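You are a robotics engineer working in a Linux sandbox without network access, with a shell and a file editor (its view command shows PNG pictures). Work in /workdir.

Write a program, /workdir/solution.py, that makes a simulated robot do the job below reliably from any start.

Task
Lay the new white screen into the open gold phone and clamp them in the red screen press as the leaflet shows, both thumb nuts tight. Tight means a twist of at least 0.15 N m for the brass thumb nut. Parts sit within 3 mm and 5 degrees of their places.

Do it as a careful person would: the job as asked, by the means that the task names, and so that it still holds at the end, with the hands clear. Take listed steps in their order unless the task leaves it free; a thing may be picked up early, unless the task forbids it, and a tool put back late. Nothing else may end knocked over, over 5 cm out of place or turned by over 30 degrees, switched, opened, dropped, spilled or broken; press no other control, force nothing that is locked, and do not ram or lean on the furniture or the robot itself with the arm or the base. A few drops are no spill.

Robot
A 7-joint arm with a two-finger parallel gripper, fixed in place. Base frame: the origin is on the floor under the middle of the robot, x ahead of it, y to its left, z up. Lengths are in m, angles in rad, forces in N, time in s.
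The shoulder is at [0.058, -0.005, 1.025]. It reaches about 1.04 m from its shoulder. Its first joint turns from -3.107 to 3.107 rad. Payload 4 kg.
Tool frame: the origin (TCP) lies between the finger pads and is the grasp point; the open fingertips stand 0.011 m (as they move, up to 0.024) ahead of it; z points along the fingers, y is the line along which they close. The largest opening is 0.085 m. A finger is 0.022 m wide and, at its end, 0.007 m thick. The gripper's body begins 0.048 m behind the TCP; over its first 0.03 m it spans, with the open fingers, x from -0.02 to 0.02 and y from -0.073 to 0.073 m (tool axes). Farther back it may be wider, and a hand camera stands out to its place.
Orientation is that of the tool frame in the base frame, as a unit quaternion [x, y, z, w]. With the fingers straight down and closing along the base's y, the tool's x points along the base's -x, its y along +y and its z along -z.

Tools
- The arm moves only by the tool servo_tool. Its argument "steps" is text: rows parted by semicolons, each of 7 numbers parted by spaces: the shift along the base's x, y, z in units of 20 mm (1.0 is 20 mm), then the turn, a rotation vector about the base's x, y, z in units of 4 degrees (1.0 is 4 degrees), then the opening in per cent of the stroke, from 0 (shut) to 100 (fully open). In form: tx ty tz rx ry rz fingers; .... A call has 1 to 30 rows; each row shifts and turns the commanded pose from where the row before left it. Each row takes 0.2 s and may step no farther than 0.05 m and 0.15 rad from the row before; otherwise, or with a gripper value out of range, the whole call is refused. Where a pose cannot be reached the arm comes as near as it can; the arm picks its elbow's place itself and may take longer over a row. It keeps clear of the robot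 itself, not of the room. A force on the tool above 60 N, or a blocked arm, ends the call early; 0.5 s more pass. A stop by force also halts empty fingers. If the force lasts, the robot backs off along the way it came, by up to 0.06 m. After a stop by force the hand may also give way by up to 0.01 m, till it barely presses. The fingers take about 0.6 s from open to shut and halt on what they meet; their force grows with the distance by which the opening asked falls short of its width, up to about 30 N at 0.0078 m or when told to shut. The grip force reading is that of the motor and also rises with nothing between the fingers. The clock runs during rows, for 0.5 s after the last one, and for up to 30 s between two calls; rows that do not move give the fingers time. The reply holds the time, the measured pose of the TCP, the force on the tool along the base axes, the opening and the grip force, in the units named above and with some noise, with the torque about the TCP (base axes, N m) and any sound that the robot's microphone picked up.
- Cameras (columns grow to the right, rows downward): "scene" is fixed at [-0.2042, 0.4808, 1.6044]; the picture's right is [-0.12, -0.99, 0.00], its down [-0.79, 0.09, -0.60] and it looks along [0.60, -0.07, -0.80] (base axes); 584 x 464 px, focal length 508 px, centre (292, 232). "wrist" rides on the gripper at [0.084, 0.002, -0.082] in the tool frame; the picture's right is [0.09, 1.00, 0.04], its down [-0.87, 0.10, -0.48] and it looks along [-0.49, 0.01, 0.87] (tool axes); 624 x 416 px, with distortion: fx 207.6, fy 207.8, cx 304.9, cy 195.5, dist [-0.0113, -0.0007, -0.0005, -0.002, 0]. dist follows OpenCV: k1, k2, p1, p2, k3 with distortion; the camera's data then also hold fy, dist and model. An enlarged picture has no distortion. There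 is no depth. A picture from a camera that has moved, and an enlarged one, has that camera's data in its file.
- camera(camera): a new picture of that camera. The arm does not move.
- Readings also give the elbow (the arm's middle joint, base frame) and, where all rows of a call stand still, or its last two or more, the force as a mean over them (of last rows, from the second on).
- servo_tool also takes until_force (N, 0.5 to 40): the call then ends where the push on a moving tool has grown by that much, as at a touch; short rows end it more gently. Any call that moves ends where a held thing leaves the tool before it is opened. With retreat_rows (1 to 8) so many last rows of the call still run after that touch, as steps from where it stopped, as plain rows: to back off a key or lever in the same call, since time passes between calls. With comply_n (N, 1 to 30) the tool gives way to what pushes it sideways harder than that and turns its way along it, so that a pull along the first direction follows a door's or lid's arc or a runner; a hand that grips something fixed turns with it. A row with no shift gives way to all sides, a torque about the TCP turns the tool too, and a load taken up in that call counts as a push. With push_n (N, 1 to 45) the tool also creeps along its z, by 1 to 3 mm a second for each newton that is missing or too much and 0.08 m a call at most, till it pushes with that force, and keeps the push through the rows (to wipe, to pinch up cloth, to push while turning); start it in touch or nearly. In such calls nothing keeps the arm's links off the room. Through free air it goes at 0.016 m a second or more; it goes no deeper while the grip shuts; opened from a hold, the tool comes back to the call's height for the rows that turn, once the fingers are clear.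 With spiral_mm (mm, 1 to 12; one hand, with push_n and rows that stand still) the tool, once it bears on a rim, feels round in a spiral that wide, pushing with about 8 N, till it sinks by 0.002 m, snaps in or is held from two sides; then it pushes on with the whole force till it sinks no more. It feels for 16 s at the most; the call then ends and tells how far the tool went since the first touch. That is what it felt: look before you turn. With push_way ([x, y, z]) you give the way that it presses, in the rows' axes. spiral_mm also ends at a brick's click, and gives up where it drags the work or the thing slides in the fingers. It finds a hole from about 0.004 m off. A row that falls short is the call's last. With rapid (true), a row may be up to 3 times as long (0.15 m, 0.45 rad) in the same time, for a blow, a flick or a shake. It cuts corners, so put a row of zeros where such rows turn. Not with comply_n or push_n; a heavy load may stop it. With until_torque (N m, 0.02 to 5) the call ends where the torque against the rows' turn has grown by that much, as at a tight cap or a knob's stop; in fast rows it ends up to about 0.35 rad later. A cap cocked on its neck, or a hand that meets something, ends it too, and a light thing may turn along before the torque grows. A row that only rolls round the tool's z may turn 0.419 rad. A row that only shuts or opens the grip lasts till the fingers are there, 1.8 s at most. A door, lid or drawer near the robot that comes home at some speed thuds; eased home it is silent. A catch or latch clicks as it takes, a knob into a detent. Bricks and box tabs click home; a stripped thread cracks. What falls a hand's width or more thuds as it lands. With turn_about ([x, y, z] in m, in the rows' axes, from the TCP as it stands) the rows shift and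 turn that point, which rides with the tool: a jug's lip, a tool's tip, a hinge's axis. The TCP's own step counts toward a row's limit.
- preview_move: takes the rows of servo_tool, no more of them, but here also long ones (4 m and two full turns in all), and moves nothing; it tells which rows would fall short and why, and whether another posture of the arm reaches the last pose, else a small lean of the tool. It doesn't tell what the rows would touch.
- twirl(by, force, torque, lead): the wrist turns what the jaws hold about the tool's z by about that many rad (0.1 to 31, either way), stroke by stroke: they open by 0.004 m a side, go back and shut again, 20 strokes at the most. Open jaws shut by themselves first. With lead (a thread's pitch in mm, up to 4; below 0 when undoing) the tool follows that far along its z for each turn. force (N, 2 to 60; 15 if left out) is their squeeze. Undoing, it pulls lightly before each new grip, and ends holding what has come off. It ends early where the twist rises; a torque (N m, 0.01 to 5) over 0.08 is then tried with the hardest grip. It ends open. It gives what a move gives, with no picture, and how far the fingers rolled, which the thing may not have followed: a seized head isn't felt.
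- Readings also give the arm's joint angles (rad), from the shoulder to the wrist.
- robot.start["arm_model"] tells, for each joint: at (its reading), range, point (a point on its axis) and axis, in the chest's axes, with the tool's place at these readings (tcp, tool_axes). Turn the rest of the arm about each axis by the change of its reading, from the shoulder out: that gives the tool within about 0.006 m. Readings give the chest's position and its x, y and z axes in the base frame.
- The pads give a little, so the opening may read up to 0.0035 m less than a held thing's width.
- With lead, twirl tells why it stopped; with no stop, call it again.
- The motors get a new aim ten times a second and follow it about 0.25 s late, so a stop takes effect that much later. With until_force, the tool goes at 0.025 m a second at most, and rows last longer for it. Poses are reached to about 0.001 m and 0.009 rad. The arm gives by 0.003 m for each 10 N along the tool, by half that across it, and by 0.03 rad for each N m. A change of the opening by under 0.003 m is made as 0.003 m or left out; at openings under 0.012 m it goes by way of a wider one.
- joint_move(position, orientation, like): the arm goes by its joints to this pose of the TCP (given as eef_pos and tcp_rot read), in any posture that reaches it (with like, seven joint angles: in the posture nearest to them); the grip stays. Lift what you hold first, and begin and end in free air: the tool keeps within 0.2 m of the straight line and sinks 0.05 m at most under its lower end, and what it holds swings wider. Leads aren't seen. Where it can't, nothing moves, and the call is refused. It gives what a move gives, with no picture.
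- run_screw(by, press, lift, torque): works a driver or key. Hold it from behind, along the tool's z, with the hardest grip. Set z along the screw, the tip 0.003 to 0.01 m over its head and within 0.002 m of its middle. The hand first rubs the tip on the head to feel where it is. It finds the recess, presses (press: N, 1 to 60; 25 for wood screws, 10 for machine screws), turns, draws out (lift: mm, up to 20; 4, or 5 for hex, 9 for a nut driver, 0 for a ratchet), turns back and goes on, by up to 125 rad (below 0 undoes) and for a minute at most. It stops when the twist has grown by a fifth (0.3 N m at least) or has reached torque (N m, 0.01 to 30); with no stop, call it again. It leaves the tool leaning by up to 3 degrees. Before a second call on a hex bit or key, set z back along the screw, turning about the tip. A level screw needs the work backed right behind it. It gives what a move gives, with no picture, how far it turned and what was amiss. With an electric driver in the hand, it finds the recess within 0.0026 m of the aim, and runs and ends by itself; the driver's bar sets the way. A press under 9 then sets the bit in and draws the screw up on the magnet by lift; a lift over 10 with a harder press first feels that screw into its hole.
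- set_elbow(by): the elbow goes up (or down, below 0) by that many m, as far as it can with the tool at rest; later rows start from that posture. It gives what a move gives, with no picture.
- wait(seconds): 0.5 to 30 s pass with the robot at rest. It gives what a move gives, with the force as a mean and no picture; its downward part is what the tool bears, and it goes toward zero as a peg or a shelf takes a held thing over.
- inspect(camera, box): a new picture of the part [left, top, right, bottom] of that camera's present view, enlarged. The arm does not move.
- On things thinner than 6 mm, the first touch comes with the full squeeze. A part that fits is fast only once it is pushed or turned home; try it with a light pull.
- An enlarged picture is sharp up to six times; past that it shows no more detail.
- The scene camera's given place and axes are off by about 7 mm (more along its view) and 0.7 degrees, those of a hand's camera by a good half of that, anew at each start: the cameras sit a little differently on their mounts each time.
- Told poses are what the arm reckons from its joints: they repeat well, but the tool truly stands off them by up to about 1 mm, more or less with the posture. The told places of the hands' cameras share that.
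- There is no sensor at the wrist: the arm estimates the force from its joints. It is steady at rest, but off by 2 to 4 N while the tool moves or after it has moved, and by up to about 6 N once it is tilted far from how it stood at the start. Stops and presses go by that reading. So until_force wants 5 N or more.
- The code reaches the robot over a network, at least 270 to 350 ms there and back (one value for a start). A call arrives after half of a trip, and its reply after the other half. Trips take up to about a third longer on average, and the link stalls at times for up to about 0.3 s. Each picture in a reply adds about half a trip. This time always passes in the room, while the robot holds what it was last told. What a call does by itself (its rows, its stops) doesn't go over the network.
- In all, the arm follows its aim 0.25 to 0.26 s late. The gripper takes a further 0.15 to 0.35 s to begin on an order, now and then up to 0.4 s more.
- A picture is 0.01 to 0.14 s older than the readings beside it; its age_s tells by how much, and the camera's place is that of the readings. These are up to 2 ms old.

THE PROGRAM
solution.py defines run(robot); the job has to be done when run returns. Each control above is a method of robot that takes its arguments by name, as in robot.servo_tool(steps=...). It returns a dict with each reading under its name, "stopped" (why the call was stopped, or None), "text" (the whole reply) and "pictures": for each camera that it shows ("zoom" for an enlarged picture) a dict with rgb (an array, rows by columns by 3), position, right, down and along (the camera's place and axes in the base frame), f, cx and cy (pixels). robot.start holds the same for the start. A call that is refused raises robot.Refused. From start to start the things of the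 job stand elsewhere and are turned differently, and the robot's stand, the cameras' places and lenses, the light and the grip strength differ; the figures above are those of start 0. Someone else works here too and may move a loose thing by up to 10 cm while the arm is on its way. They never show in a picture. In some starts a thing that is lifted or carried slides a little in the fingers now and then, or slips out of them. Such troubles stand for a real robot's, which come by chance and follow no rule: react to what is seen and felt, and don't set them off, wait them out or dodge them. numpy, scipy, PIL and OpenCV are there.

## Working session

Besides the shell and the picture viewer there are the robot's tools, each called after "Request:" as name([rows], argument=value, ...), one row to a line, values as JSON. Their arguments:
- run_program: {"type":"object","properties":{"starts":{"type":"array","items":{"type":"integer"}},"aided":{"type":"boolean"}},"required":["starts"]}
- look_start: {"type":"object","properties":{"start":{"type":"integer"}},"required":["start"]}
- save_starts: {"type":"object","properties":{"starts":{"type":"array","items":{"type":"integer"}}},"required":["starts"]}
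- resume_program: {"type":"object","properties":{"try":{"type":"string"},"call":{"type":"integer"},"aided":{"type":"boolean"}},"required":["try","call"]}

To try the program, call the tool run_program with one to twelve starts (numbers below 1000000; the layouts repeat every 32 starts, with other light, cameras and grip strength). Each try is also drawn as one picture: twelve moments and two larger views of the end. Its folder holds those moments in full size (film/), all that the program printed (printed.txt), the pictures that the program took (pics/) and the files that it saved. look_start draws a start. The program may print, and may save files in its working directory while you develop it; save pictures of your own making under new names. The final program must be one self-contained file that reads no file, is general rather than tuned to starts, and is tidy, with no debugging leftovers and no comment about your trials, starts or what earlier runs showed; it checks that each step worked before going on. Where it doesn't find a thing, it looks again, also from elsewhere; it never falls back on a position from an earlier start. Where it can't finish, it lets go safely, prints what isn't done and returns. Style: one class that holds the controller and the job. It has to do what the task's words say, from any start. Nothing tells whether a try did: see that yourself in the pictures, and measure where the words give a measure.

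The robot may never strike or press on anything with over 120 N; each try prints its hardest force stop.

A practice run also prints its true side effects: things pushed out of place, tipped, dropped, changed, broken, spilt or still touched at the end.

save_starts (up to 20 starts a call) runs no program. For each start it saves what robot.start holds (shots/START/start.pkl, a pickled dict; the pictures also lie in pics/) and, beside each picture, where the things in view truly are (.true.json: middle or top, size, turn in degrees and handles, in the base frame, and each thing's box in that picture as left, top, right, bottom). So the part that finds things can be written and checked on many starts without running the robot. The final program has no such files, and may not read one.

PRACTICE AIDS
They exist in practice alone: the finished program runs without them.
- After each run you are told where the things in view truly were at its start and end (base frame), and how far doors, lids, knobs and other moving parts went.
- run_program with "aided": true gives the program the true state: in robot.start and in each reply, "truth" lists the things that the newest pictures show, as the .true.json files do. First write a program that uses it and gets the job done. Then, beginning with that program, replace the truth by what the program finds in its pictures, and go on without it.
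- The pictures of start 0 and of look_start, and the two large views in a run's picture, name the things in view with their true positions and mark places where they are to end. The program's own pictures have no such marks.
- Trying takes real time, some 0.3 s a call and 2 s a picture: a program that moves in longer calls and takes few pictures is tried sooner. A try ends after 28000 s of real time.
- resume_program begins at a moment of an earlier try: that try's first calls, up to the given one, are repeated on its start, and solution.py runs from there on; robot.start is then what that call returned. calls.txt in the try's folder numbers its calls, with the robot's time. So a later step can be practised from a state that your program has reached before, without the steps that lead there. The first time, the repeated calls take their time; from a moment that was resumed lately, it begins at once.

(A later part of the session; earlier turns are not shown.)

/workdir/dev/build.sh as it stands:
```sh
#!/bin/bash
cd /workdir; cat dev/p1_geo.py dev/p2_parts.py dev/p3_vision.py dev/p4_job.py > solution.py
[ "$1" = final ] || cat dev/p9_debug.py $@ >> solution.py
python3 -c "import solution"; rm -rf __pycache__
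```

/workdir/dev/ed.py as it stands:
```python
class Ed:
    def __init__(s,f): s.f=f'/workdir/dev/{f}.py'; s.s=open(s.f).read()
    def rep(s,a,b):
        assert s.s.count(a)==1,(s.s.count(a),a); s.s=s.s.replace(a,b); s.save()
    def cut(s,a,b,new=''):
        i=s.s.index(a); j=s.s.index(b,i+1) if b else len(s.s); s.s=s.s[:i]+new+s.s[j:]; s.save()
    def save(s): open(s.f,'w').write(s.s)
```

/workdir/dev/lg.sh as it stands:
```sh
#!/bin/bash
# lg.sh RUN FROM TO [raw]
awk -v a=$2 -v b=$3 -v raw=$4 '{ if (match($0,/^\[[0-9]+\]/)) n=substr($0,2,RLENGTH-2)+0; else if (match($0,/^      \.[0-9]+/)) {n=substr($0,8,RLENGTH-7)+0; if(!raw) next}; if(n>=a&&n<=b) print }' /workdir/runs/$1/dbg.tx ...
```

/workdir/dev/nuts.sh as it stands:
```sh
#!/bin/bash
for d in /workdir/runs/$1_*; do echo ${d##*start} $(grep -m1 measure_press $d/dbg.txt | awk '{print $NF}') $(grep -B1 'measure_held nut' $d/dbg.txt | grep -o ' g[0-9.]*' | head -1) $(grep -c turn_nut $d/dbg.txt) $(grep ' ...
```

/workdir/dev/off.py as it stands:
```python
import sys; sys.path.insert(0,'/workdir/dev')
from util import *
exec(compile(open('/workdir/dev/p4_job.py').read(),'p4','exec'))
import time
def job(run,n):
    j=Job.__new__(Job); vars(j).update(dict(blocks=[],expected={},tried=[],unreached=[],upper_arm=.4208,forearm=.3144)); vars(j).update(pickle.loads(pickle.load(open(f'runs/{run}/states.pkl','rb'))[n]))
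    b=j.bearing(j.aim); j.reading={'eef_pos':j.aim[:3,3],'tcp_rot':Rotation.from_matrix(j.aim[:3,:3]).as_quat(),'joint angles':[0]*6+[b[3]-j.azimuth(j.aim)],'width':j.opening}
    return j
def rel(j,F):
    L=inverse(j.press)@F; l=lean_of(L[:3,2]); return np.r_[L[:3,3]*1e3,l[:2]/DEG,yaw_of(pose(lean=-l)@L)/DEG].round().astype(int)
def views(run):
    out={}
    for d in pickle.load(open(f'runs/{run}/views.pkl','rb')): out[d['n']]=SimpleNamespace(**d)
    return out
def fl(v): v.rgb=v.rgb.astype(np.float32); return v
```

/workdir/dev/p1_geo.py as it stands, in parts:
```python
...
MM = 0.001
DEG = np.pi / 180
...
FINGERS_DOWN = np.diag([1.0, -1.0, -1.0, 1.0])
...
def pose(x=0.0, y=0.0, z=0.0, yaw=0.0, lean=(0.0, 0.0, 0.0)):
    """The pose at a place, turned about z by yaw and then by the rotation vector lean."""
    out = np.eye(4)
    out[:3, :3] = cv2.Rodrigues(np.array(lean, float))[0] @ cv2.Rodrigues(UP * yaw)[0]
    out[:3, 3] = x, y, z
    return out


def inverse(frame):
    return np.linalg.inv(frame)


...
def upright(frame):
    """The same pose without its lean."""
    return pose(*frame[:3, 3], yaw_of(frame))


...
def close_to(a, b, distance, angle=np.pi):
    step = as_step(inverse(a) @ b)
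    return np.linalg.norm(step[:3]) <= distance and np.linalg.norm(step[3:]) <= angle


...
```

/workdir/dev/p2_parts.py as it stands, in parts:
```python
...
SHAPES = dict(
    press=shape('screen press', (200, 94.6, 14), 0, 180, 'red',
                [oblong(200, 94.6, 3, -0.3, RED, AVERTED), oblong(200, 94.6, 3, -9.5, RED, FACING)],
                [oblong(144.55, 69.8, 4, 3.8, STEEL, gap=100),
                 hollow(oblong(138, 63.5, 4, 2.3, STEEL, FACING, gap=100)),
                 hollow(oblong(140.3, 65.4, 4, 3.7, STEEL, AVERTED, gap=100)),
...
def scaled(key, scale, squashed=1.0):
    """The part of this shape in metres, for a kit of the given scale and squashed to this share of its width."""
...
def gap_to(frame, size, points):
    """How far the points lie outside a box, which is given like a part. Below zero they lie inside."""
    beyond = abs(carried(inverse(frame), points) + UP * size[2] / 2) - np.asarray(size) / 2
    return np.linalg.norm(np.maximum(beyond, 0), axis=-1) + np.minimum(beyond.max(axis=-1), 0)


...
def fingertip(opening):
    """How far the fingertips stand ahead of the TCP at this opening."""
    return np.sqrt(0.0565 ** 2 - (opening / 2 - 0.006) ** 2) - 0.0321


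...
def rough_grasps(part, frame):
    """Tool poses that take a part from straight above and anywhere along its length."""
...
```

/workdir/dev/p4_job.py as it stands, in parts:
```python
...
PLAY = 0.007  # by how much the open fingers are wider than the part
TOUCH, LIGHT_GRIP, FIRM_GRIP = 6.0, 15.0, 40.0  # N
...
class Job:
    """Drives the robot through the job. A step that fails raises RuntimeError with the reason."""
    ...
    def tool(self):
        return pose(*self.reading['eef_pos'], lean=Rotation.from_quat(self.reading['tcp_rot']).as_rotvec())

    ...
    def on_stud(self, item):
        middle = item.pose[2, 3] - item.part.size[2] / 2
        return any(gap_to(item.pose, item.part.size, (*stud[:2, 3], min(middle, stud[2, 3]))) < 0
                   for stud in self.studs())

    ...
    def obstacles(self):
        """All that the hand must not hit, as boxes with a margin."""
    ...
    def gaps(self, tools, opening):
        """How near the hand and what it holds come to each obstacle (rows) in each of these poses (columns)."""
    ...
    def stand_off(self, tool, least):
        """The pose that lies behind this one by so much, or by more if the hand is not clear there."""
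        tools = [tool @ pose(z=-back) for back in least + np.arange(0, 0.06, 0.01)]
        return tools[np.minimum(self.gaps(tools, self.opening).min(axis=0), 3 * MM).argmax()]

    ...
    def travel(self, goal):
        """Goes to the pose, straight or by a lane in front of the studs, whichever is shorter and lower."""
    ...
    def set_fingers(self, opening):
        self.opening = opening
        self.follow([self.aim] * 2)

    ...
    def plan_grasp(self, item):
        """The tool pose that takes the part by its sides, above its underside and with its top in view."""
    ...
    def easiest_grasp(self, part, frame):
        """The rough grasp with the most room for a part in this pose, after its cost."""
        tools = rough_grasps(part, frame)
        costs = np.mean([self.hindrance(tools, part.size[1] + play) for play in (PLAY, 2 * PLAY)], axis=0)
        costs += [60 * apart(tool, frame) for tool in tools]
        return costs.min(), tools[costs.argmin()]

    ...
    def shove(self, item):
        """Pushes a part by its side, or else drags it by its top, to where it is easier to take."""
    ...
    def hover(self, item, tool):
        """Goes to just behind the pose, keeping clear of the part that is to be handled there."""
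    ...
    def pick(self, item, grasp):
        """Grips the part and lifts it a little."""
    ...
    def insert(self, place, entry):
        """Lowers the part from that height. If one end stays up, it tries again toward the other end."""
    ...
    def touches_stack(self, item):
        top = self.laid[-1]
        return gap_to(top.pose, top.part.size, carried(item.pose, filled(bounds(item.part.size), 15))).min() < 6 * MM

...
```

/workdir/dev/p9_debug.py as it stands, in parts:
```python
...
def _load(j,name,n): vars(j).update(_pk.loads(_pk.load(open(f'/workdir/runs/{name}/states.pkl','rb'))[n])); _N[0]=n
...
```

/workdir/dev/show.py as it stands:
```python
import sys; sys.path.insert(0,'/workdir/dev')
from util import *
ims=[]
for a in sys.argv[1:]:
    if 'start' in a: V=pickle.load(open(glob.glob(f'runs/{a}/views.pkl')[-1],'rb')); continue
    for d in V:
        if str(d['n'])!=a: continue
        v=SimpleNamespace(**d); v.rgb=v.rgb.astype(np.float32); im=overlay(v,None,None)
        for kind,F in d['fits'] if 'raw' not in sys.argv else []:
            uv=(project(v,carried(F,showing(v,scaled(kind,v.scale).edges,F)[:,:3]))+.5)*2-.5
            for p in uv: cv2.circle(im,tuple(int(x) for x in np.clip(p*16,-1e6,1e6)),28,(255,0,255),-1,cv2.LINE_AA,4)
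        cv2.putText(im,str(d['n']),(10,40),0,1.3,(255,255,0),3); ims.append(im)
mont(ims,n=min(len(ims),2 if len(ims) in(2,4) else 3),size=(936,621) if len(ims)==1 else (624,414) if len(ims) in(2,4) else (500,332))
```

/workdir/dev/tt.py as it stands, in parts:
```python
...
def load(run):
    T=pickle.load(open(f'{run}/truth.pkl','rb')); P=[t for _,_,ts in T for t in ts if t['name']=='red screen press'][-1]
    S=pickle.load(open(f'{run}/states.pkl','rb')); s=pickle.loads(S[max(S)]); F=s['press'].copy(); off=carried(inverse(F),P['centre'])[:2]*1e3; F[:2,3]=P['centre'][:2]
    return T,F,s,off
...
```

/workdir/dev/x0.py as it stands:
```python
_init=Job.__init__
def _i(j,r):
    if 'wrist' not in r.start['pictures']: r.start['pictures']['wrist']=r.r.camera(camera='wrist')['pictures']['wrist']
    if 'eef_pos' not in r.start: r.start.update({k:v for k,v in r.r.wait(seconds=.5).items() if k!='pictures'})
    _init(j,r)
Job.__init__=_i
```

```bash
cd /workdir; dev/lg.sh 049_start122 150 215 | head -60; python3 - <<'E'
import pickle
T=pickle.load(open('/workdir/runs/049_start122/states.pkl','rb')); print(sorted(T))
E
grep -n "measure bar" runs/049_start122/dbg.txt | head -12
```

```text
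[152] measure plate [-0. 0.8 28.4 -0.2 -0.1 -0. ] q1.00
[152] -- lay_next bar
[154] measure bar [ -0.5 -84.9 2. -0.1 0.4 -180. ] q1.00
[156] measure bar [ -0.5 -84.9 1.6 -0. 0.2 180. ] q1.00
[162] measure_held bar [-0.3 -0.3 6. -0.3 0.1 0.3] q1.00 w23.7/23.7
[163] > stopped in row 9: the held thing left the tool
[163] FAIL move it slipped from the fingers
[165] -- lay_next bar
[167] measure None
[173] survey ('bar', 0) 
 washer [290.8 8.5 0.9 3.5 -0.9 -0. ] q1.00 
 washer [335.7 5.8 1.4 2.8 -1.3 -0. ] q1.00 
 nut [ 408.9 -41.3 -7.7 -5.1 -2.7 -148.3] q0.99 
 nut [408. 21.3 -3.4 0.5 1.4 29.4] q0.89 
 bar [ 1. -66.9 -1.5 -1. -0.1 0.1] q0.88
[175] measure bar [ 0.5 -65.6 -0. -15.3 1.3 -179.9] q0.99
[176] > | None
[178] measure bar [ 0.2 -65.8 -1.9 -16.3 0.2 -179.9] q1.00
[178] -- lay_next plate
[180] measure plate [ -0. 0.5 28.2 -0.1 -0. 180. ] q0.95
[182] measure plate [ 0.1 0.6 28.3 -0.1 -0.1 180. ] q0.99
[182] -- lay_next bar
[184] measure bar [ 0.4 -65.4 -1.6 -16.6 0.3 -180. ] q0.98
[186] measure bar [ 0.7 -66. -2.1 -16.9 0.2 -179.9] q1.00
[189] FAIL pick the fingers do not get round it
[191] -- lay_next bar
[193] measure bar [ 0.2 -65.4 -1.9 -16.9 0.3 -180. ] q0.98
[195] measure bar [ 0.5 -65.7 -2.2 -17.3 0.1 -180. ] q0.98
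[195] -- lay_next plate
[197] measure plate [ -1.6 17. 28.4 -0.2 -0. -178.9] q0.99
[199] measure plate [ -1.4 16.9 28.2 -0.2 -0.1 -178.9] q1.00
[205] measure_held plate [ 0.4 -0.2 6.6 -0.4 -0.2 0.2] q0.99 w55.7/55.4
[207] measure pad [ -2.3 13. 22.2 0.1 0.1 -178.6] q0.99
[207] FAIL lay_next the foam pad under it has to be looked at again
[210] measure_held plate [ 0.2 -0.4 6.4 -0.4 -0.1 0.2] q1.00 w55.7/55.4
[213] feel [-231.7 -25. -0.5 0. -0.2 102.5] True [-1.2, -1.2, 3.8]
[215] -- lay_next pad
[26, 42, 53, 64, 75, 85, 102, 120, 131, 142, 152, 162, 163, 165, 178, 182, 189, 191, 195, 207, 215, 226, 236, 246, 247, 249, 265, 279, 296, 298, 302, 314, 322, 333, 344, 354, 369, 376, 378, 382, 394, 402, 414, 424, 434, 445, 452, 454, 458, 470, 474, 485, 495, 515, 525, 542, 544, 548, 560, 568, 579, 589, 599, 600, 602, 612, 616, 620, 638, 648, 669, 671, 675, 687, 697, 708, 709, 711, 715, 716, 718, 722, 723, 725, 729, 730, 732, 736, 737, 739, 745, 749, 751, 753, 755, 761, 775, 786, 790, 792, 828, 830, 864, 866, 900, 902, 936, 939]
176:[154] measure bar [  -0.5  -84.9    2.    -0.1    0.4 -180. ] q1.00
178:[156] measure bar [ -0.5 -84.9   1.6  -0.    0.2 180. ] q1.00
204:[175] measure bar [   0.5  -65.6   -0.   -15.3    1.3 -179.9] q0.99
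208:[178] measure bar [   0.2  -65.8   -1.9  -16.3    0.2 -179.9] q1.00
216:[184] measure bar [   0.4  -65.4   -1.6  -16.6    0.3 -180. ] q0.98
218:[186] measure bar [   0.7  -66.    -2.1  -16.9    0.2 -179.9] q1.00
228:[193] measure bar [   0.2  -65.4   -1.9  -16.9    0.3 -180. ] q0.98
230:[195] measure bar [   0.5  -65.7   -2.2  -17.3    0.1 -180. ] q0.98
345:[291] measure bar [  0.1 -65.1  -1.7 -15.9   0.3  -0.1] q1.00
347:[293] measure bar [  0.4 -65.7  -1.9 -16.4   0.2  -0. ] q1.00
357:[300] measure bar [  0.6 -65.7  -2.3 -17.   -0.   -0.1] q0.97
359:[302] measure bar [  0.5 -65.7  -2.1 -17.1   0.2  -0. ] q1.00
```

```bash
cd /workdir; python3 dev/show.py 049_start122 184 186 raw; cat > dev/t1.py <<'E'
exec(open('/workdir/dev/off.py').read())
j=job('049_start122',191); j.tried=[]
V=views('049_start122')
F=V[186].fits[0][1]
item=SimpleNamespace(part=scaled('bar',j.scale),pose=F)
print('scale',j.scale,rel(j,F))
j.loose=[i for i in j.loose if i.part.kind!='bar']
g=j.plan_grasp(item); print('grasp',rel(j,g@pose(z=fingertip(item.part.size[1]))@FINGERS_DOWN))
names=['bench','mat','leaf','clut']+['blk']*len(j.blocks)+['press','s','s']+[i.part.kind for i in j.loose+j.laid]+['bottle']
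for op in (0,PLAY,0.012):
    G=j.gaps([g],item.part.size[1]+op)[:,0]; print(op,[(n,round(x*1e3,1)) for n,x in zip(names,G) if x<0.006])
for t in rough_grasps(item.part,F):
    G=j.gaps([t],item.part.size[1]+PLAY)[:,0]; print(rel(j,t@pose(z=fingertip(item.part.size[1]))@FINGERS_DOWN),[(n,round(x*1e3,1)) for n,x in zip(names,G) if x<0.004])
c,t=j.easiest_grasp(item.part,F); print(c,rel(j,t@pose(z=fingertip(item.part.size[1]))@FINGERS_DOWN))
print([ (rel(j,b),np.round(np.array(s)*1e3)) for b,s in j.blocks])
E
python3 dev/t1.py
```

```text
scale 0.9388561204153381 [   1  -66   -2  -17    0 -180]
grasp [   1  -68   -8  -17    0 -180]
0 [('bench', np.float64(4.4)), ('mat', np.float64(-0.6)), ('blk', np.float64(2.3)), ('blk', np.float64(1.8)), ('blk', np.float64(1.4)), ('press', np.float64(-2.1)), ('screen', np.float64(5.0)), ('pad', np.float64(-2.4)), ('plate', np.float64(-1.9))]
0.007 [('bench', np.float64(3.8)), ('mat', np.float64(-1.2)), ('blk', np.float64(2.8)), ('blk', np.float64(2.8)), ('blk', np.float64(2.8)), ('press', np.float64(-2.9)), ('mould', np.float64(3.8)), ('phone', np.float64(3.4)), ('screen', np.float64(4.4)), ('pad', np.float64(-3.2)), ('plate', np.float64(-2.9))]
0.012 [('bench', np.float64(3.5)), ('mat', np.float64(-1.5)), ('blk', np.float64(4.0)), ('blk', np.float64(4.0)), ('blk', np.float64(4.0)), ('press', np.float64(-3.9)), ('mould', np.float64(1.2)), ('phone', np.float64(2.0)), ('screen', np.float64(2.2)), ('pad', np.float64(-3.5)), ('plate', np.float64(-2.8))]
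[  85  -67  -11    0    0 -180] [('mat', np.float64(3.0)), ('blk', np.float64(1.8)), ('press', np.float64(-4.1))]
[ 85 -67 -11   0   0   0] [('mat', np.float64(3.0)), ('blk', np.float64(1.8)), ('press', np.float64(-4.1))]
[  64  -67  -11    0    0 -180] [('mat', np.float64(3.1)), ('blk', np.float64(-3.9)), ('blk', np.float64(-3.9)), ('blk', np.float64(1.5)), ('press', np.float64(-4.0))]
[ 64 -67 -11   0   0   0] [('mat', np.float64(3.1)), ('blk', np.float64(-3.9)), ('blk', np.float64(-3.9)), ('blk', np.float64(1.5)), ('press', np.float64(-4.0))]
[  43  -67  -10    0    0 -180] [('mat', np.float64(3.2)), ('blk', np.float64(-3.8)), ('blk', np.float64(-3.8)), ('press', np.float64(-4.0))]
[ 43 -67 -10   0   0   0] [('mat', np.float64(3.2)), ('blk', np.float64(-3.8)), ('blk', np.float64(-3.8)), ('press', np.float64(-4.0))]
[  22  -67  -10    0    0 -180] [('mat', np.float64(3.3)), ('blk', np.float64(-3.7)), ('blk', np.float64(-3.7)), ('press', np.float64(-3.9))]
[ 22 -67 -10   0   0   0] [('mat', np.float64(3.3)), ('blk', np.float64(-3.7)), ('blk', np.float64(-3.7)), ('press', np.float64(-3.9))]
[   1  -67  -10    0    0 -180] [('mat', np.float64(3.3)), ('blk', np.float64(-3.7)), ('blk', np.float64(-3.7)), ('blk', np.float64(-3.7)), ('press', np.float64(-3.8))]
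[  1 -67 -10   0   0   0] [('mat', np.float64(3.3)), ('blk', np.float64(-3.7)), ('blk', np.float64(-3.7)), ('blk', np.float64(-3.7)), ('press', np.float64(-3.8))]
[ -20  -67  -10    0    0 -180] [('mat', np.float64(3.4)), ('blk', np.float64(-3.6)), ('blk', np.float64(-3.6)), ('press', np.float64(-3.7))]
[-20 -67 -10   0   0   0] [('mat', np.float64(3.4)), ('blk', np.float64(-3.6)), ('blk', np.float64(-3.6)), ('press', np.float64(-3.7))]
[ -42  -67  -10    0    0 -180] [('mat', np.float64(3.5)), ('blk', np.float64(-3.5)), ('blk', np.float64(-3.5)), ('press', np.float64(-3.6))]
[-42 -67 -10   0   0   0] [('mat', np.float64(3.5)), ('blk', np.float64(-3.5)), ('blk', np.float64(-3.5)), ('press', np.float64(-3.6))]
[ -63  -67  -10    0    0 -180] [('mat', np.float64(3.6)), ('blk', np.float64(-3.4)), ('blk', np.float64(-3.4)), ('press', np.float64(-3.6))]
[-63 -67 -10   0   0   0] [('mat', np.float64(3.6)), ('blk', np.float64(-3.4)), ('blk', np.float64(-3.4)), ('press', np.float64(-3.6))]
[ -84  -67  -10    0    0 -180] [('mat', np.float64(3.7)), ('press', np.float64(-3.5))]
[-84 -67 -10   0   0   0] [('mat', np.float64(3.7)), ('press', np.float64(-3.5))]
11.463420302653656 [ -84  -67  -10    0    0 -180]
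[(array([ 31, -88,  -6,   0,   0,   1]), array([61., 11., 20.])), (array([232, -30,  -6,   0,   0,   1]), array([32., 80., 20.])), (array([151, -30,  -6,   0,   0,   1]), array([31., 80., 20.])), (array([ -1, -86,  -6,   0,   0,   0]), array([120.,  11.,  20.])), (array([ 67, -38,  -6,   0,   0,   1]), array([13., 12., 20.])), (array([230, -28,  -6,   0,   0,  90]), array([79., 32., 20.])), (array([148, -28,  -6,   0,   0,  90]), array([80., 32., 20.])), (array([-231,  -28,   -6,    0,    0,   90]), array([79., 32., 20.])), (array([-148,  -28,   -6,    0,    0,   90]), array([90., 33., 20.])), (array([-32, -84,  -6,   0,   0,   1]), array([59., 11., 20.])), (array([-234,  -26,   -6,    0,    0,    1]), array([31., 79., 20.])), (array([-316,  -26,   -6,    0,    0,    1]), array([29., 78., 20.])), (array([-151,  -26,   -6,    0,    0,   90]), array([89., 34., 20.])), (array([-356,  129,   -6,    0,    0,    1]), array([10., 10., 20.])), (array([-390,  143,   -6,    0,    0,    1]), array([10., 11., 20.]))]
```

View /workdir/v/a.png

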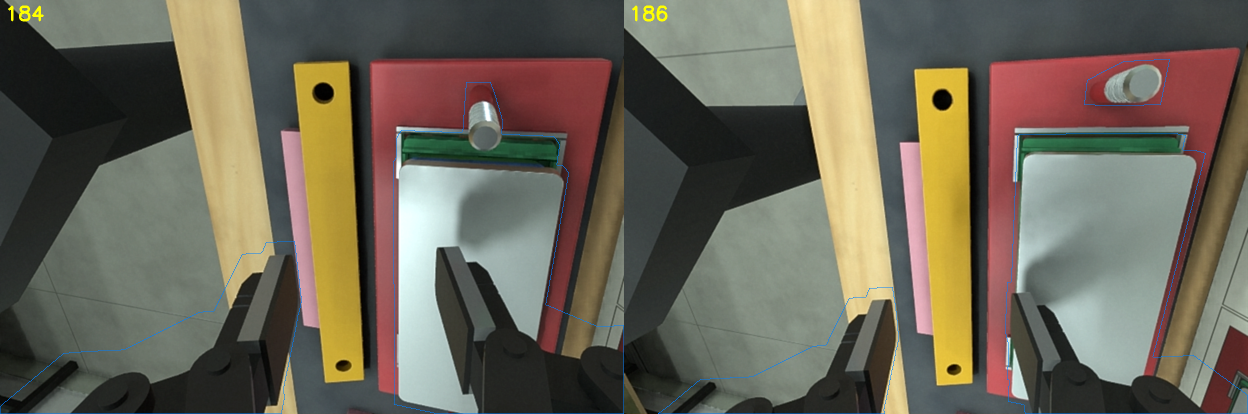

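```bash
cd /workdir; grep -n "tried" dev/p4_job.py; dev/lg.sh 049_start122 697 800 | head -70
```

```text
40:        self.homes, self.expected, self.tried, self.unreached = {}, {}, [], []
197:    def times_tried(self, tool):
199:        return sum(apart(tool, old) < 0.012 and abs(tool[:3, 1] @ old[:3, 1]) > 0.8 for old in self.tried)
202:        """A cost for each pose: its strain, its lack of room, and that it has been tried in vain."""
204:        return lack + [self.strain(tool) + 10 * self.times_tried(tool) for tool in tools]
565:        cramped = self.gaps([grasp], part.size[1] + PLAY).min() < (-3.5 if self.tried else -6) * MM
566:        return self.on_stud(item) or not (leaning or cramped or self.times_tried(grasp if part.round else item.pose))
579:        if item.part.round or self.times_tried(grasp) or self.gaps([grasp], item.part.size[1] + PLAY).min() < -2 * MM:
616:        self.tried.append(tool)
649:        self.tried.append(grasp)
660:        self.held, self.tried = SimpleNamespace(part=part, pose=inverse(self.tool) @ item.pose, home=home), []
[697] -- lay_next pad
[699] measure pad [ -0.8 12.5 22.2 -0.2 -0.1 179.7] q0.96
[701] measure pad [ -0.9 12.7 22.5 -0.1 -0.1 179.7] q0.98
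[706] measure_held pad [-0.2 -0.5 7.8 0.3 -0.2 0.4] q0.99 w44.2/44.2
[708] measure screen [ -0.1 1.3 14.9 0. -0. -179.9] q0.97
[709] > stopped in row 6: the held thing left the tool
[709] FAIL move it slipped from the fingers
[711] -- lay_next pad
[713] measure pad [ 1. -37. 15.7 34.4 0.2 179.9] q1.00
[715] measure pad [ 0.7 -37.3 14.9 34.6 -0.4 180. ] q0.99
[715] -- work_free 
[715] -- shove 
[716] FAIL move the arm does not reach there
[718] -- lay_next pad
[719] FAIL move the arm does not reach there
[720] measure pad [ 1.1 -37.3 15.4 34.6 -0.2 -180. ] q1.00
[721] FAIL move the arm does not reach there
[722] measure pad [ 1.1 -37.6 15.3 34.6 -0.2 180. ] q1.00
[722] -- work_free 
[722] -- shove 
[723] FAIL move the arm does not reach there
[725] -- lay_next pad
[726] FAIL move the arm does not reach there
[727] measure pad [ 1.1 -37.5 15.3 34.6 -0.2 -180. ] q1.00
[728] FAIL move the arm does not reach there
[729] measure pad [ 1.2 -37.6 15.3 34.6 -0.2 180. ] q1.00
[729] -- work_free 
[729] -- shove 
[730] FAIL move the arm does not reach there
[732] -- lay_next pad
[733] FAIL move the arm does not reach there
[734] measure pad [ 1.2 -37.5 15.3 34.6 -0.2 180. ] q0.99
[735] FAIL move the arm does not reach there
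[736] measure pad [ 1.3 -37.3 15.2 34.6 -0.2 -180. ] q1.00
[736] -- work_free 
[736] -- shove 
[737] FAIL move the arm does not reach there
[739] -- lay_next pad
[741] > | None
[743] measure pad [ 0.6 -37.1 14.9 34.5 -0.4 180. ] q0.99
[745] measure pad [ 0.8 -37.1 15. 34.6 -0.4 180. ] q0.99
[745] -- work_free 
[745] -- shove 
[749] FAIL stroke the arm does not reach there
[751] -- lay_next pad
[753] FAIL travel Traceback (most recent call last):
 File "solution.py", line 1471, in f
 try: o=orig(j,*a,**k)
 ~~~~^^^^^^^^^^
 File "solution.py", line 747, in travel
 self.straighten_arm()
 ~~~~~~~~~~~~~~~~~~~^^
 File "solution.py", line 630, in straighten_arm
 self.note(self.robot.joint_move(position=goal[:3, 3].tolist(), like=plain,
 ~~~~~~~~~~~~~~~~~~~~~^^^^^^^^^^^^^^^^^^^^^^^^^^^^^^^^^^^^^^^^^^^
 orientation=Rotation.from_matrix(goal[:3, :3]).as_quat().tolist()))
 ^^^^^^^^^^^^^^^^^^^^^^^^^^^^^^^^^^^^^^^^^^^^^^^^^^^^^^^^^^^^^^^^^^
 File "solution.py", line 1459, in f
 o=getattr(s.r,n)(**k); _N[0]+=1
 ~~~~~~~~~~~~^^
Refused: it found no way there; nothing moved

[755] -- lay_next pad
[757] > | None
[759] measure pad [ 0.7 -37.3 14.9 34.3 -0.3 179.9] q1.00
[761] measure pad [ 0.6 -37. 15. 34.5 -0.4 179.9] q0.99
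```

```bash
cd /workdir; awk '/^      \.(71[1-9]|72[0-4]|74[0-9]|75[0-9]) /' runs/049_start122/dbg.txt | grep -v inspect | sed -e 's/servo_tool//; s/ M\[[^]]*\]//; s/  */ /g' | cut -c1-200; dev/lg.sh 049_start122 761 835 | head -50
```

```text
 .711 t1918.7 p[386.7 387.8 862.6] F[0.0, -0.6, -0.5] w50.6 g0.1 j7 [0.531, 0.73, -0.574, 1.55, 0.454, 0.993, 1.122]
 .712 t1921.6 p[392.3 393.9 876.7] F[-1.5, 0.7, 0.3] w77.1 g0.0 j7 [0.525, 0.731, -0.588, 1.496, 0.438, 1.049, 1.154]
 .714 t1930.8 p[351.2 354. 826.9] F[-0.2, 0.3, 2.7] w77.1 g0.1 j7 [1.864, 0.801, 1.059, 2.346, 0.904, -0.358, 0.197]
 .716 t1941.7 p[350.7 353.6 963.6] F[0.1, -1.0, 4.1] w0.0 g27.7 j7 [0.223, 1.084, -1.833, 2.145, -1.531, -1.752, 3.06]
 .717 t1943.3 p[350.3 353.7 963.4] F[0.0, -0.9, 4.3] w12.2 g0.1 j7 [0.225, 1.082, -1.831, 2.145, -1.531, -1.752, 3.058]
 .718 t1945.5 p[336.9 347.6 983.7] F[-0.4, 2.2, 3.0] w12.2 g0.1 j7 [0.206, 0.986, -1.841, 2.138, -1.613, -1.7, 3.056]
 .719 t1947.7 p[ 336. 344.9 1003.8] F[-0.3, 1.5, 2.7] w77.1 g0.0 j7 [0.318, 1.176, -2.061, 2.1, -1.576, -2.051, 3.056]
 .721 t1949.5 p[ 335.9 344.9 1004.8] F[-0.9, 1.7, 2.4] w77.1 g0.0 j7 [0.316, 1.175, -2.063, 2.098, -1.578, -2.051, 3.058]
 .723 t1952.5 p[ 336.1 344.7 1005.9] F[-0.5, 1.4, 2.3] w0.0 g25.2 j7 [0.316, 1.173, -2.065, 2.096, -1.578, -2.051, 3.06]
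 .724 t1954.1 p[ 336.1 344.7 1005.9] F[-0.6, 1.5, 2.2] w12.2 g0.0 j7 [0.316, 1.173, -2.065, 2.096, -1.578, -2.051, 3.06]
 .740 t1980.1 p[ 284.6 324.4 1115.4] F[1.1, 1.1, 3.3] w77.4 g0.0 j7 [0.297, 0.876, -2.187, 1.936, -1.824, -2.053, 3.061]
 .741 joint_move {'position': [0.2847476052533541, 0.32436824529326974, 1.1199999999999999], 'like': [0.9617091678871236, 0.3, 0, 1.3, 0, 1.5, 0], 'orientation': [0.8865999698661695, 0.462537018446423
 .742 t2002.5 p[329.4 344.2 857.3] F[0.4, -0.6, 2.4] w77.4 g0.1 j7 [1.33, 0.45, 0.169, 2.361, 1.955, 0.377, -0.782]
 .744 t2005.7 p[349.9 354.3 826. ] F[0.4, -0.8, 3.7] w77.4 g0.0 j7 [1.203, 0.565, 0.072, 2.327, 2.154, 0.436, -0.949]
 .746 t2012.4 p[366.7 366.7 842.3] F[0.3, -0.5, 2.4] w0.0 g25.1 j7 [1.452, 0.799, 0.965, 1.716, 2.388, -1.038, -0.998]
 .747 {'until_force': 6.0} t2016.0 p[367.2 367. 822.1] F[-0.2, -1.8, 2.4] w0.0 g24.9 j7 [1.436, 0.831, 0.939, 1.731, 2.356, -0.998, -0.976]
 .748 {'until_force': 6.0} t2017.5 p[367.3 367. 822.2] F[0.5, -1.0, 2.9] w0.0 g25.0 j7 [1.436, 0.831, 0.937, 1.731, 2.356, -0.998, -0.976]
 .749 {'push_n': 8} t2020.5 p[346.1 345. 805.8] F[1.2, 1.4, 2.0] w0.0 g25.2 j7 [1.457, 0.808, 0.92, 1.852, 2.323, -0.908, -0.92]
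 .750 t2021.9 p[346.1 345. 806. ] F[1.3, 1.5, 1.7] w12.2 g0.0 j7 [1.459, 0.808, 0.92, 1.852, 2.325, -0.908, -0.92]
 .751 t2024.1 p[345.8 344.9 831.5] F[-0.3, 0.5, 1.3] w12.2 g0.0 j7 [1.482, 0.768, 0.96, 1.833, 2.375, -0.958, -0.956]
 .752 t2031.2 p[ 346.5 344.7 1120.8] F[-1.5, 1.7, 0.3] w77.1 g0.0 j7 [1.562, 0.471, 1.175, 1.25, 2.712, -1.684, -1.26]
 .753 t2032.7 p[ 346.3 344.8 1120.6] F[-1.5, 1.8, 0.2] w77.1 g0.0 j7 [1.562, 0.471, 1.175, 1.25, 2.712, -1.684, -1.26]
 .754 t2034.4 p[ 346.3 344.7 1120.7] F[-2.1, 2.5, 1.0] w85.1 g0.0 j7 [1.566, 0.464, 1.175, 1.258, 2.71, -1.676, -1.26]
 .755 t2036.6 p[ 345.8 344.8 1145.6] F[0.5, 1.9, 0.6] w85.1 g0.0 j7 [1.541, 0.461, 1.173, 1.175, 2.71, -1.752, -1.272]
 .756 t2039.1 p[ 345.8 344.5 1120.3] F[-1.4, 0.8, 3.8] w77.1 g0.1 j7 [1.566, 0.463, 1.173, 1.262, 2.714, -1.672, -1.26]
 .757 joint_move {'position': [0.31170460535298095, 0.3038126076768329, 1.12], 'like': [0.8769336329192782, 0.3, 0, 1.3, 0, 1.5, 0], 'orientation': [0.9054036429633062, 0.42455181463370745, 0.0, 0.0]}
 .758 t2058.7 p[338.8 334.7 857.3] F[1.1, 0.7, 2.1] w77.1 g0.0 j7 [1.108, 0.424, 0.026, 2.395, 2.199, 0.365, -0.911]
[761] measure pad [ 0.6 -37. 15. 34.5 -0.4 179.9] q0.99
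[761] -- work_free 
[761] -- shove 
[767] push [ 75. -37.3 12.3 0. 0. -0.2] by [-37. 0.1 0. ]
[770] measure pad [-31.5 -36.6 14.6 34.2 -1. 179.8] q1.00
[773] > | None
[775] measure pad [-31.2 -36.7 14.9 34.3 -0.4 179.9] q0.97
[775] -- work_free 
[775] -- shove 
[781] push [ 43.3 -36.9 12.3 0. 0. -0.2] by [-37. 0.1 0. ]
[784] measure pad [-63.2 -36.7 15.2 34.4 -0.3 180. ] q0.99
[786] measure pad [-63.1 -36.5 15.3 34.5 -0.4 180. ] q0.99
[786] -- work_free 
[790] FAIL pick the fingers missed it
[792] -- lay_next pad
[794] measure None
[800] survey ('pad', 0) 
 plate [-232.8 -24.3 -0.1 0.1 -0.9 102.2] q1.00 
 washer [290.6 8.7 1.3 2.6 -0.9 -0. ] q1.00 
 nut [408. -41.4 -5.8 -1.2 -1.2 22.9] q0.96 
 washer [335.5 6. 1.6 3. -2. -0. ] q0.95 
 nut [408.5 21.7 -4.8 0.6 0.8 29.1] q0.92 
 bar [ 0.7 -67. -1.1 -1. 0.3 0. ] q0.82
[808] survey ('pad', 1) 
 plate [-232.8 -24.3 -0.1 0.1 -0.9 102.2] q1.00 
 washer [290.6 8.7 1.3 2.6 -0.9 -0. ] q1.00 
 nut [408. -41.4 -5.8 -1.2 -1.2 22.9] q0.96 
 washer [335.5 6. 1.6 3. -2. -0. ] q0.95 
 nut [408.5 21.7 -4.8 0.6 0.8 29.1] q0.92 
 bar [ 0.7 -67. -1.1 -1. 0.3 0. ] q0.82
[828] survey ('pad', 2) 
 plate [-232.8 -24.3 -0.1 0.1 -0.9 102.2] q1.00 
 washer [290.6 8.7 1.3 2.6 -0.9 -0. ] q1.00 
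 nut [408. -41.4 -5.8 -1.2 -1.2 22.9] q0.96 
 washer [335.5 6. 1.6 3. -2. -0. ] q0.95 
 nut [408.5 21.7 -4.8 0.6 0.8 29.1] q0.92 
 bar [ 0.7 -67. -1.1 -1. 0.3 0. ] q0.82
[828] FAIL approach it is nowhere to be seen
[830] -- lay_next pad
```

```bash
cd /workdir; python3 dev/show.py 049_start122 715 786 794 798 raw; sed -n 1,5p runs/049_start122/printed.txt | cut -c1-150
```

```text
Trouble in laying the cross bar: it slipped from the fingers.
Trouble in laying the cross bar: the fingers do not get round it.
Trouble in laying the pressure plate: the foam pad under it has to be looked at again.
Trouble in laying the pressure plate: it slipped from the fingers.
Trouble in laying the cross bar: the fingers do not get round it.
```

View /workdir/v/a.png

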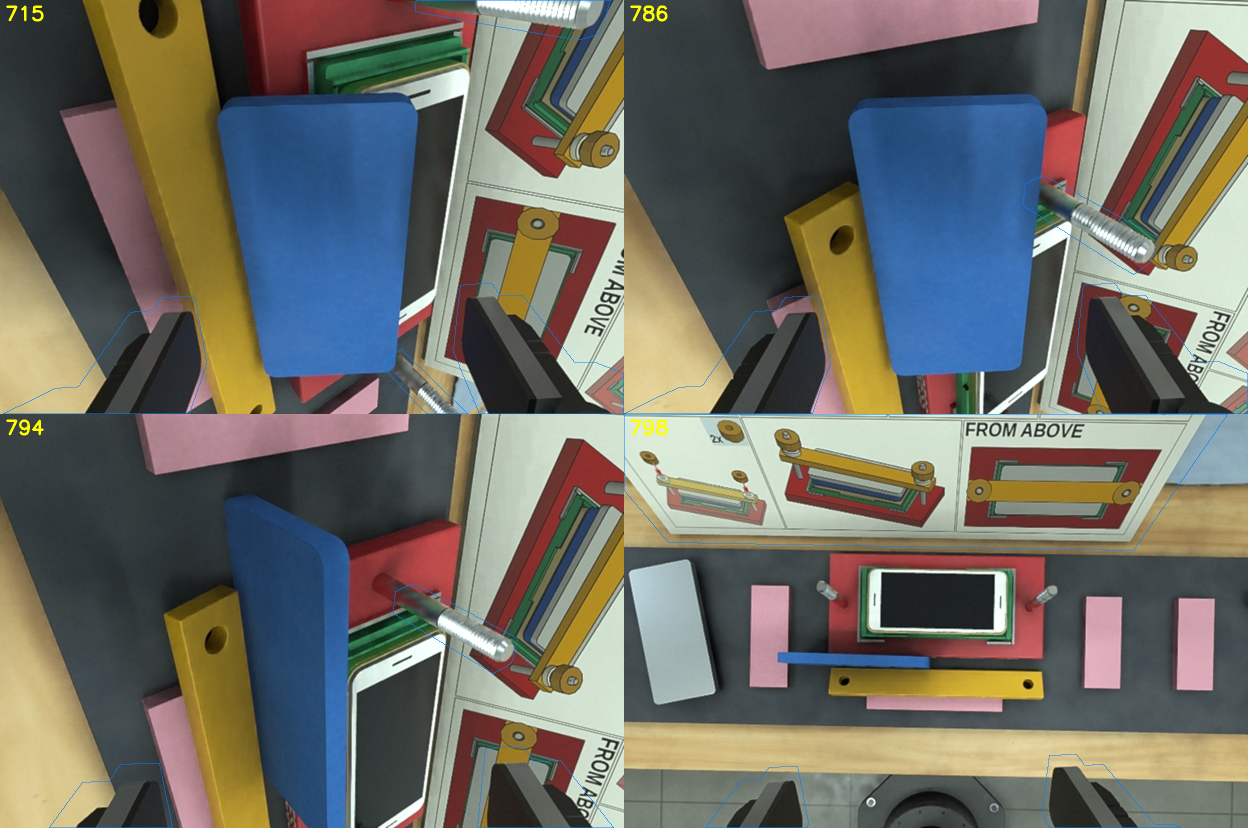

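```bash
cd /workdir; grep -n "plan_grasp" dev/*.py | grep -v "old\|t[0-9]" ; cat > /tmp/e.py <<'E'
import sys; sys.path.insert(0,'/workdir/dev')
from ed import Ed
e=Ed('p4_job')
e.rep("""        self.homes, self.expected, self.tried, self.unreached = {}, {}, [], []
        self.not_there = {kind: [] for kind in SHAPES}
""","""        self.homes, self.expected, self.unreached = {}, {}, []
        self.not_there, self.attempts = defaultdict(list), defaultdict(list)
""")
e.rep('''    def gaps(self, tools, opening):
''','''    def gaps(self, tools, opening, obstacles=None):
''')
e.rep('''        return np.array([gap_to(frame, size, swept).min(axis=1) - margin for frame, size, margin in self.obstacles()])
''','''        return np.array([gap_to(frame, size, swept).min(axis=1) - margin
                         for frame, size, margin in obstacles or self.obstacles()])
''')
e.rep('''    def times_tried(self, tool):
        """How often the fingers have been put there for the present part."""
''','''    @property
    def tried(self):
        """The tool poses that have been tried on the present part since it was last taken up."""
        return self.attempts[len(self.laid)]

    def times_tried(self, tool):
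''')
e.rep('''        self.held, self.tried = SimpleNamespace(part=part, pose=inverse(self.tool) @ item.pose, home=home), []
''','''        self.held = SimpleNamespace(part=part, pose=inverse(self.tool) @ item.pose, home=home)
        self.tried.clear()
''')
e.rep('''    def plan_grasp(self, item):''','''    def plan_grasp(self, part, frame):''')
e.rep('''        part, costs, tools = item.part, [], []
''','''        costs, tools = [], []
''')
e.rep("tools.append(item.pose @ pose(shift, 0, -depth, yaw)","tools.append(frame @ pose(shift, 0, -depth, yaw)")
e.rep('''            with suppress(RuntimeError):
                self.travel(self.stand_off(aside @ self.plan_grasp(item), 0.022 if views else 0.06))
''','''            grasp = self.plan_grasp(item.part, item.pose if item.part.round else upright(item.pose))
            with suppress(RuntimeError):
                self.hover(item, aside @ grasp, 0.022 if views else 0.06)
''')
e.cut('''    def can_take(self, item):''','''    def easiest_grasp''','''    def has_room(self, item, grasp, overlap):
        """Whether the hand cuts no obstacle's box by more than overlap there, and spares the layers on the press."""
        opening = item.part.size[1] + PLAY
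        layers = [(each.pose, each.part.size, 0) for each in self.laid if not self.on_stud(each)]
        if layers and not self.touches_stack(item) and self.gaps([grasp], opening, layers).min() < -1.5 * MM:
            return False
        return self.gaps([grasp], opening).min() > -overlap

    def can_take(self, item):
        """Whether the part lies so that the fingers may get round its middle."""
        part, grasp = item.part, self.plan_grasp(item.part, item.pose)
        leaning = part.kind != 'nut' and abs(grasp[2, 1]) > np.sin(22 * DEG)
        cramped = not self.has_room(item, grasp, (3.5 if self.tried else 6) * MM)
        return self.on_stud(item) or not (leaning or cramped or self.times_tried(grasp if part.round else item.pose))

''')
e.rep('''        if item.part.round or self.times_tried(grasp) or self.gaps([grasp], item.part.size[1] + PLAY).min() < -2 * MM:
''','''        if item.part.round or self.times_tried(grasp) or not self.has_room(item, grasp, 2 * MM):
''')
e.cut('''    def hover(self, item, tool):''','''    def pick(self''','''    def hover(self, item, tool, least=0.022):
        """Goes to that far behind the pose, keeping clear of the part that is to be handled there."""
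        self.loose.append(item)
        try:
            goal = self.stand_off(tool, least)
            if not close_to(self.aim, goal, 0.008, 10 * DEG):
                self.travel(goal)
        finally:
            self.loose.pop()

''')
e.rep('''        """Opens the fingers and draws the hand back."""''','''        """Opens the fingers, only slightly if they are empty, and draws the hand back."""''')
e.rep("self.set_fingers(width + 0.012)","self.set_fingers(width + (0.003 if self.reading['grip_force'] < EMPTY_GRIP else 0.012))")
e.rep("if self.held and reading['grip_force'] < 1.2:","if self.held and reading['grip_force'] < EMPTY_GRIP:")
e.rep("TOUCH, LIGHT_GRIP, FIRM_GRIP = 6.0, 15.0, 40.0  # N","TOUCH, EMPTY_GRIP, LIGHT_GRIP, FIRM_GRIP = 6.0, 1.2, 15.0, 40.0  # N")
e.rep("self.pick(nut, self.plan_grasp(nut))","self.pick(nut, self.plan_grasp(nut.part, nut.pose))")
e.rep("self.pick(item, self.plan_grasp(item))","self.pick(item, self.plan_grasp(item.part, item.pose))")
g=Ed('p1_geo'); g.rep("from contextlib import suppress\n","from collections import defaultdict\nfrom contextlib import suppress\n")
d=Ed('p9_debug'); d.rep("[n])); _N[0]=n","[n])); _N[0]=n; vars(j).pop('tried',0)")
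o=Ed('off'); o.rep("tried=[],","attempts=defaultdict(list),")
E
python3 /tmp/e.py; cat dev/util.py | head -20; cat > dev/t1.py <<'E'
exec(open('/workdir/dev/off.py').read())
j=job('049_start122',191)
V=views('049_start122')
F=V[186].fits[0][1]
j.loose=[i for i in j.loose if i.part.kind!='bar']
Job.hover=lambda *a:None
def ps(n): return lambda j,tool,moves: print(n,rel(j,tool@pose(z=fingertip(0))@FINGERS_DOWN),'by',j.press[:3,:3].T@(moves[-1]@tool-tool)[:3,3]*1e3)
Job.push=ps('push'); Job.stroke=ps('stroke')
for du in (0,-0.03,0.03):
    item=SimpleNamespace(part=scaled('bar',j.scale),pose=pose(*j.press[:3,0]*du)@F)
    j.tried.clear()
    print(du,j.can_take(item)); c,g=j.easiest_grasp(item.part,item.pose); print(c,rel(j,g@pose(z=fingertip(item.part.size[1]))@FINGERS_DOWN),j.has_room(item,g,.002)); j.shove(item)
E
python3 dev/t1.py
```

```text
dev/p4_job.py:525:    def plan_grasp(self, item):
dev/p4_job.py:546:                self.travel(self.stand_off(aside @ self.plan_grasp(item), 0.022 if views else 0.06))
dev/p4_job.py:563:        part, grasp = item.part, self.plan_grasp(item)
dev/p4_job.py:757:        self.pick(nut, self.plan_grasp(nut))
dev/p4_job.py:856:            self.pick(item, self.plan_grasp(item))
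import pickle,cv2,numpy as np,glob
np.set_printoptions(suppress=True,precision=2,linewidth=200)
def mont(ims,name='v/a.png',n=3,size=(624,416)):
    a=[cv2.resize(np.clip(i,0,255).astype(np.uint8)[:,:,::-1],size,interpolation=cv2.INTER_AREA) for i in ims]
    while len(a)%n: a.append(0*a[0])
    cv2.imwrite(name,np.vstack([np.hstack(a[i:i+n]) for i in range(0,len(a),n)]))
import os
for f in ('p1_geo','p2_parts','p3_vision'): exec(compile(open(f'/workdir/dev/{f}.py').read(),f,'exec'))
def overlay(view,edges,T,S=2,crop=True,gain=None,pad=25):
    g=gain or min(3,235/np.percentile(view.rgb,99))
    im=cv2.resize(np.clip(view.rgb*g,0,255).astype(np.uint8),None,fx=S,fy=S,interpolation=cv2.INTER_CUBIC)
    cs,_=cv2.findContours(cv2.resize(1-view.free,None,fx=S,fy=S),cv2.RETR_LIST,cv2.CHAIN_APPROX_SIMPLE); cv2.drawContours(im,cs,-1,(0,128,255),1)
    if T is None: return im
    uv=(project(view,carried(T,showing(view,edges,T)[:,:3]))+.5)*S-.5
    for p in uv: cv2.circle(im,tuple(int(x) for x in np.clip(p*16,-1e6,1e6)),20,(255,0,255),-1,cv2.LINE_AA,4)
    return im
def tpose(t): return pose(*t['centre'][:2],t['foot_top_z'][1],t['yaw']*DEG)
def groups(edges):
    """straight runs / rings, for residual statistics (model mm)"""
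    key=[]
0 False
11.463420302653656 [ -84  -67  -10    0    0 -180] False
push [-109  -66   -5    0    0   90] by [37.    0.02  0.  ]
-0.03 False
5.311671922982905 [-114  -67  -10    0    0 -180] True
push [ 80 -66  -5   0   0  90] by [-22.    -0.01   0.  ]
0.03 False
5.338906202644557 [115 -67 -11   0   0   0] True
push [-79 -66  -5   0   0  90] by [22.    0.01  0.  ]
```

```bash
cd /workdir; cat > dev/x1.py <<'E'
_run0=Job.run
_sl=Job.steps_left
Job.steps_left=lambda j: _sl(j) if len(j.laid)<6 else []
def _x(j):
    _load(j,'049_start122',182); j.aim=j.tool; _run0(j)
Job.run=_x
E
dev/build.sh dev/x0.py dev/x1.py; dev/nuts.sh 049; for s in 116 120; do dev/lg.sh 049_start$s 0 2000 | grep -A3 "fingers rolled" | grep -v "^--" | tail -16 | cut -c1-200; done
```

```text
112 0.9433 g26.6 14 3.142:2N 2.88:3t 3.142:3N 1.03:2t 0.733:2t 1.047:2t 0.035:2t gaps -0.6 -0.0
113 0.9671 g36.1 12 9.163:4N 3.142:2N 3.142:2N 2.566:3t 0.384:2t 0.367:2t 0.384:2t gaps 0.1 0.0
114 0.8972 g35.7 13 3.142:2N 3.142:2N 3.142:2N 2.845:3t 0.035:2t 0.017:2t 0.384:2t gaps -0.0 -0.2
115 1.0155 g21.8 15 1.03:2t 0.035:2t 3.142:4N 0.192:2t 1.902:3t 0.209:2t 1.902:3t gaps 0.1 -0.3
116 0.9398 g34.0 10 15.743:6N 3.142:2N 3.142:2N 0.035:2t 0.035:2t 0.035:2t 0.035:2t gaps -0.3 0.2
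117 1.0009 g29.3 13 3.142:2N 3.142:2N 3.142:2N 0.733:2t 0.209:2t 1.239:3t 0.035:2t gaps 0.0 -0.4
118 0.8843 g21.4 22 3.142:3N 3.142:3N 3.142:3N 0.192:2t 0.367:2t 0.192:2t 0.384:2t gaps -0.2 -0.3
119 0.9773 g41.4 11 3.142:2N 3.142:2N 3.142:2N 2.723:3t 0.0:2t 0.314:2t 0.471:2t gaps -0.1 -0.4
120 0.9387 g26.6 13 3.142:2N 3.142:2N 3.142:2N 0.017:2t 0.0:2t 0.035:2t 0.035:2t gaps 0.3 -0.1
121 0.9843 g25.8 13 3.142:2N 3.142:2N 3.142:2N 0.297:2t 0.209:2t 0.367:2t 0.192:2t gaps 0.7 0.2
122 0.9389 0 gaps
123 1.0124 g38.8 12 6.493:3N 3.142:2N 3.142:2N 1.414:4t 0.035:2t 0.035:2t 0.192:2t gaps -0.4 0.3
[274] turn_nut [81.3 -0.1 55.7 -0.5 0.3 45.9] gap 0.6 False
[278] > mean force: [0.44, -0.12, -1.08] / fingers rolled: 15.743 / strokes: 6 | None
[281] turn_nut [-81.1 -0. 55.7 0.2 0.3 13.4] gap 0.7 False
[285] > mean force: [0.41, -1.8, 0.8] / fingers rolled: 3.142 / strokes: 2 | None
[288] turn_nut [-81.3 0.2 54.6 0.3 0.2 12.8] gap -0.5 False
[292] > mean force: [0.39, -1.79, 0.65] / fingers rolled: 3.142 / strokes: 2 | None
[295] turn_nut [81.2 -0.4 55.4 0.2 0.1 38.6] gap 0.4 False
[299] > mean force: [0.77, -1.61, 0.35] / fingers rolled: 0.035 / strokes: 2 / stopped: the twist at the wrist rose to the torque asked for | the twist at the wrist rose 
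[302] turn_nut [-81.6 0.3 54.7 -0.5 -0.5 16.8] gap -0.3 True
[306] > mean force: [1.5, -0.39, -0.65] / fingers rolled: 0.035 / strokes: 2 / stopped: the twist at the wrist rose to the torque asked for | the twist at the wrist rose 
[309] turn_nut [81.3 -0.2 55.2 -0.5 -0.5 29.5] gap 0.1 True
[313] > mean force: [0.42, -0.94, 0.06] / fingers rolled: 0.035 / strokes: 2 / stopped: the twist at the wrist rose to the torque asked for | the twist at the wrist rose 
[316] turn_nut [-81.6 0.3 54.8 -0.5 -0.4 15.7] gap -0.3 True
[320] > mean force: [0.38, -1.66, -0.97] / fingers rolled: 0.035 / strokes: 2 / stopped: the twist at the wrist rose to the torque asked for | the twist at the wrist rose
[323] turn_nut [81.2 -0.1 55.2 -0.5 -0.4 26.6] gap 0.2 True
[324] END 977.3 cpu 51
[381] turn_nut [-81.2 0.3 56.2 -0.6 0.1 39.9] gap 1.1 False
[385] > mean force: [-0.64, 0.12, 0.73] / fingers rolled: 3.142 / strokes: 2 | None
[388] turn_nut [-81.3 0.1 55.4 0.5 0.2 39.6] gap 0.4 False
[392] > mean force: [0.86, -1.42, -0.98] / fingers rolled: 3.142 / strokes: 2 | None
[395] turn_nut [81. 0.1 54.9 0.4 0.4 -7.5] gap -0.1 False
[399] > mean force: [0.46, -0.19, 0.01] / fingers rolled: 3.142 / strokes: 2 | None
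[402] turn_nut [-81.1 0.2 54.9 0.4 0.3 39.5] gap -0.1 False
[406] > mean force: [0.63, -0.72, -0.2] / fingers rolled: 0.017 / strokes: 2 / stopped: the twist at the wrist rose to the torque asked for | the twist at the wrist rose 
[409] turn_nut [ 81. 0.4 55.1 -0.3 -0.4 -11.8] gap 0.1 True
[413] > mean force: [-0.1, 0.72, 0.82] / fingers rolled: 0.0 / strokes: 2 / stopped: the twist at the wrist rose to the torque asked for | the twist at the wrist rose to 
[416] turn_nut [-81.3 0.6 54.9 -0.4 -0.6 35.2] gap -0.1 True
[420] > mean force: [0.6, -0.95, 0.81] / fingers rolled: 0.035 / strokes: 2 / stopped: the twist at the wrist rose to the torque asked for | the twist at the wrist rose t
[423] turn_nut [ 80.7 0.1 55.3 -0.4 -0.4 -14.5] gap 0.3 True
[427] > mean force: [-0.5, -1.05, 0.42] / fingers rolled: 0.035 / strokes: 2 / stopped: the twist at the wrist rose to the torque asked for | the twist at the wrist rose 
[430] turn_nut [-81. 0.6 54.9 -0.4 -0.6 32.1] gap -0.1 True
[431] END 1396.8 cpu 144
```

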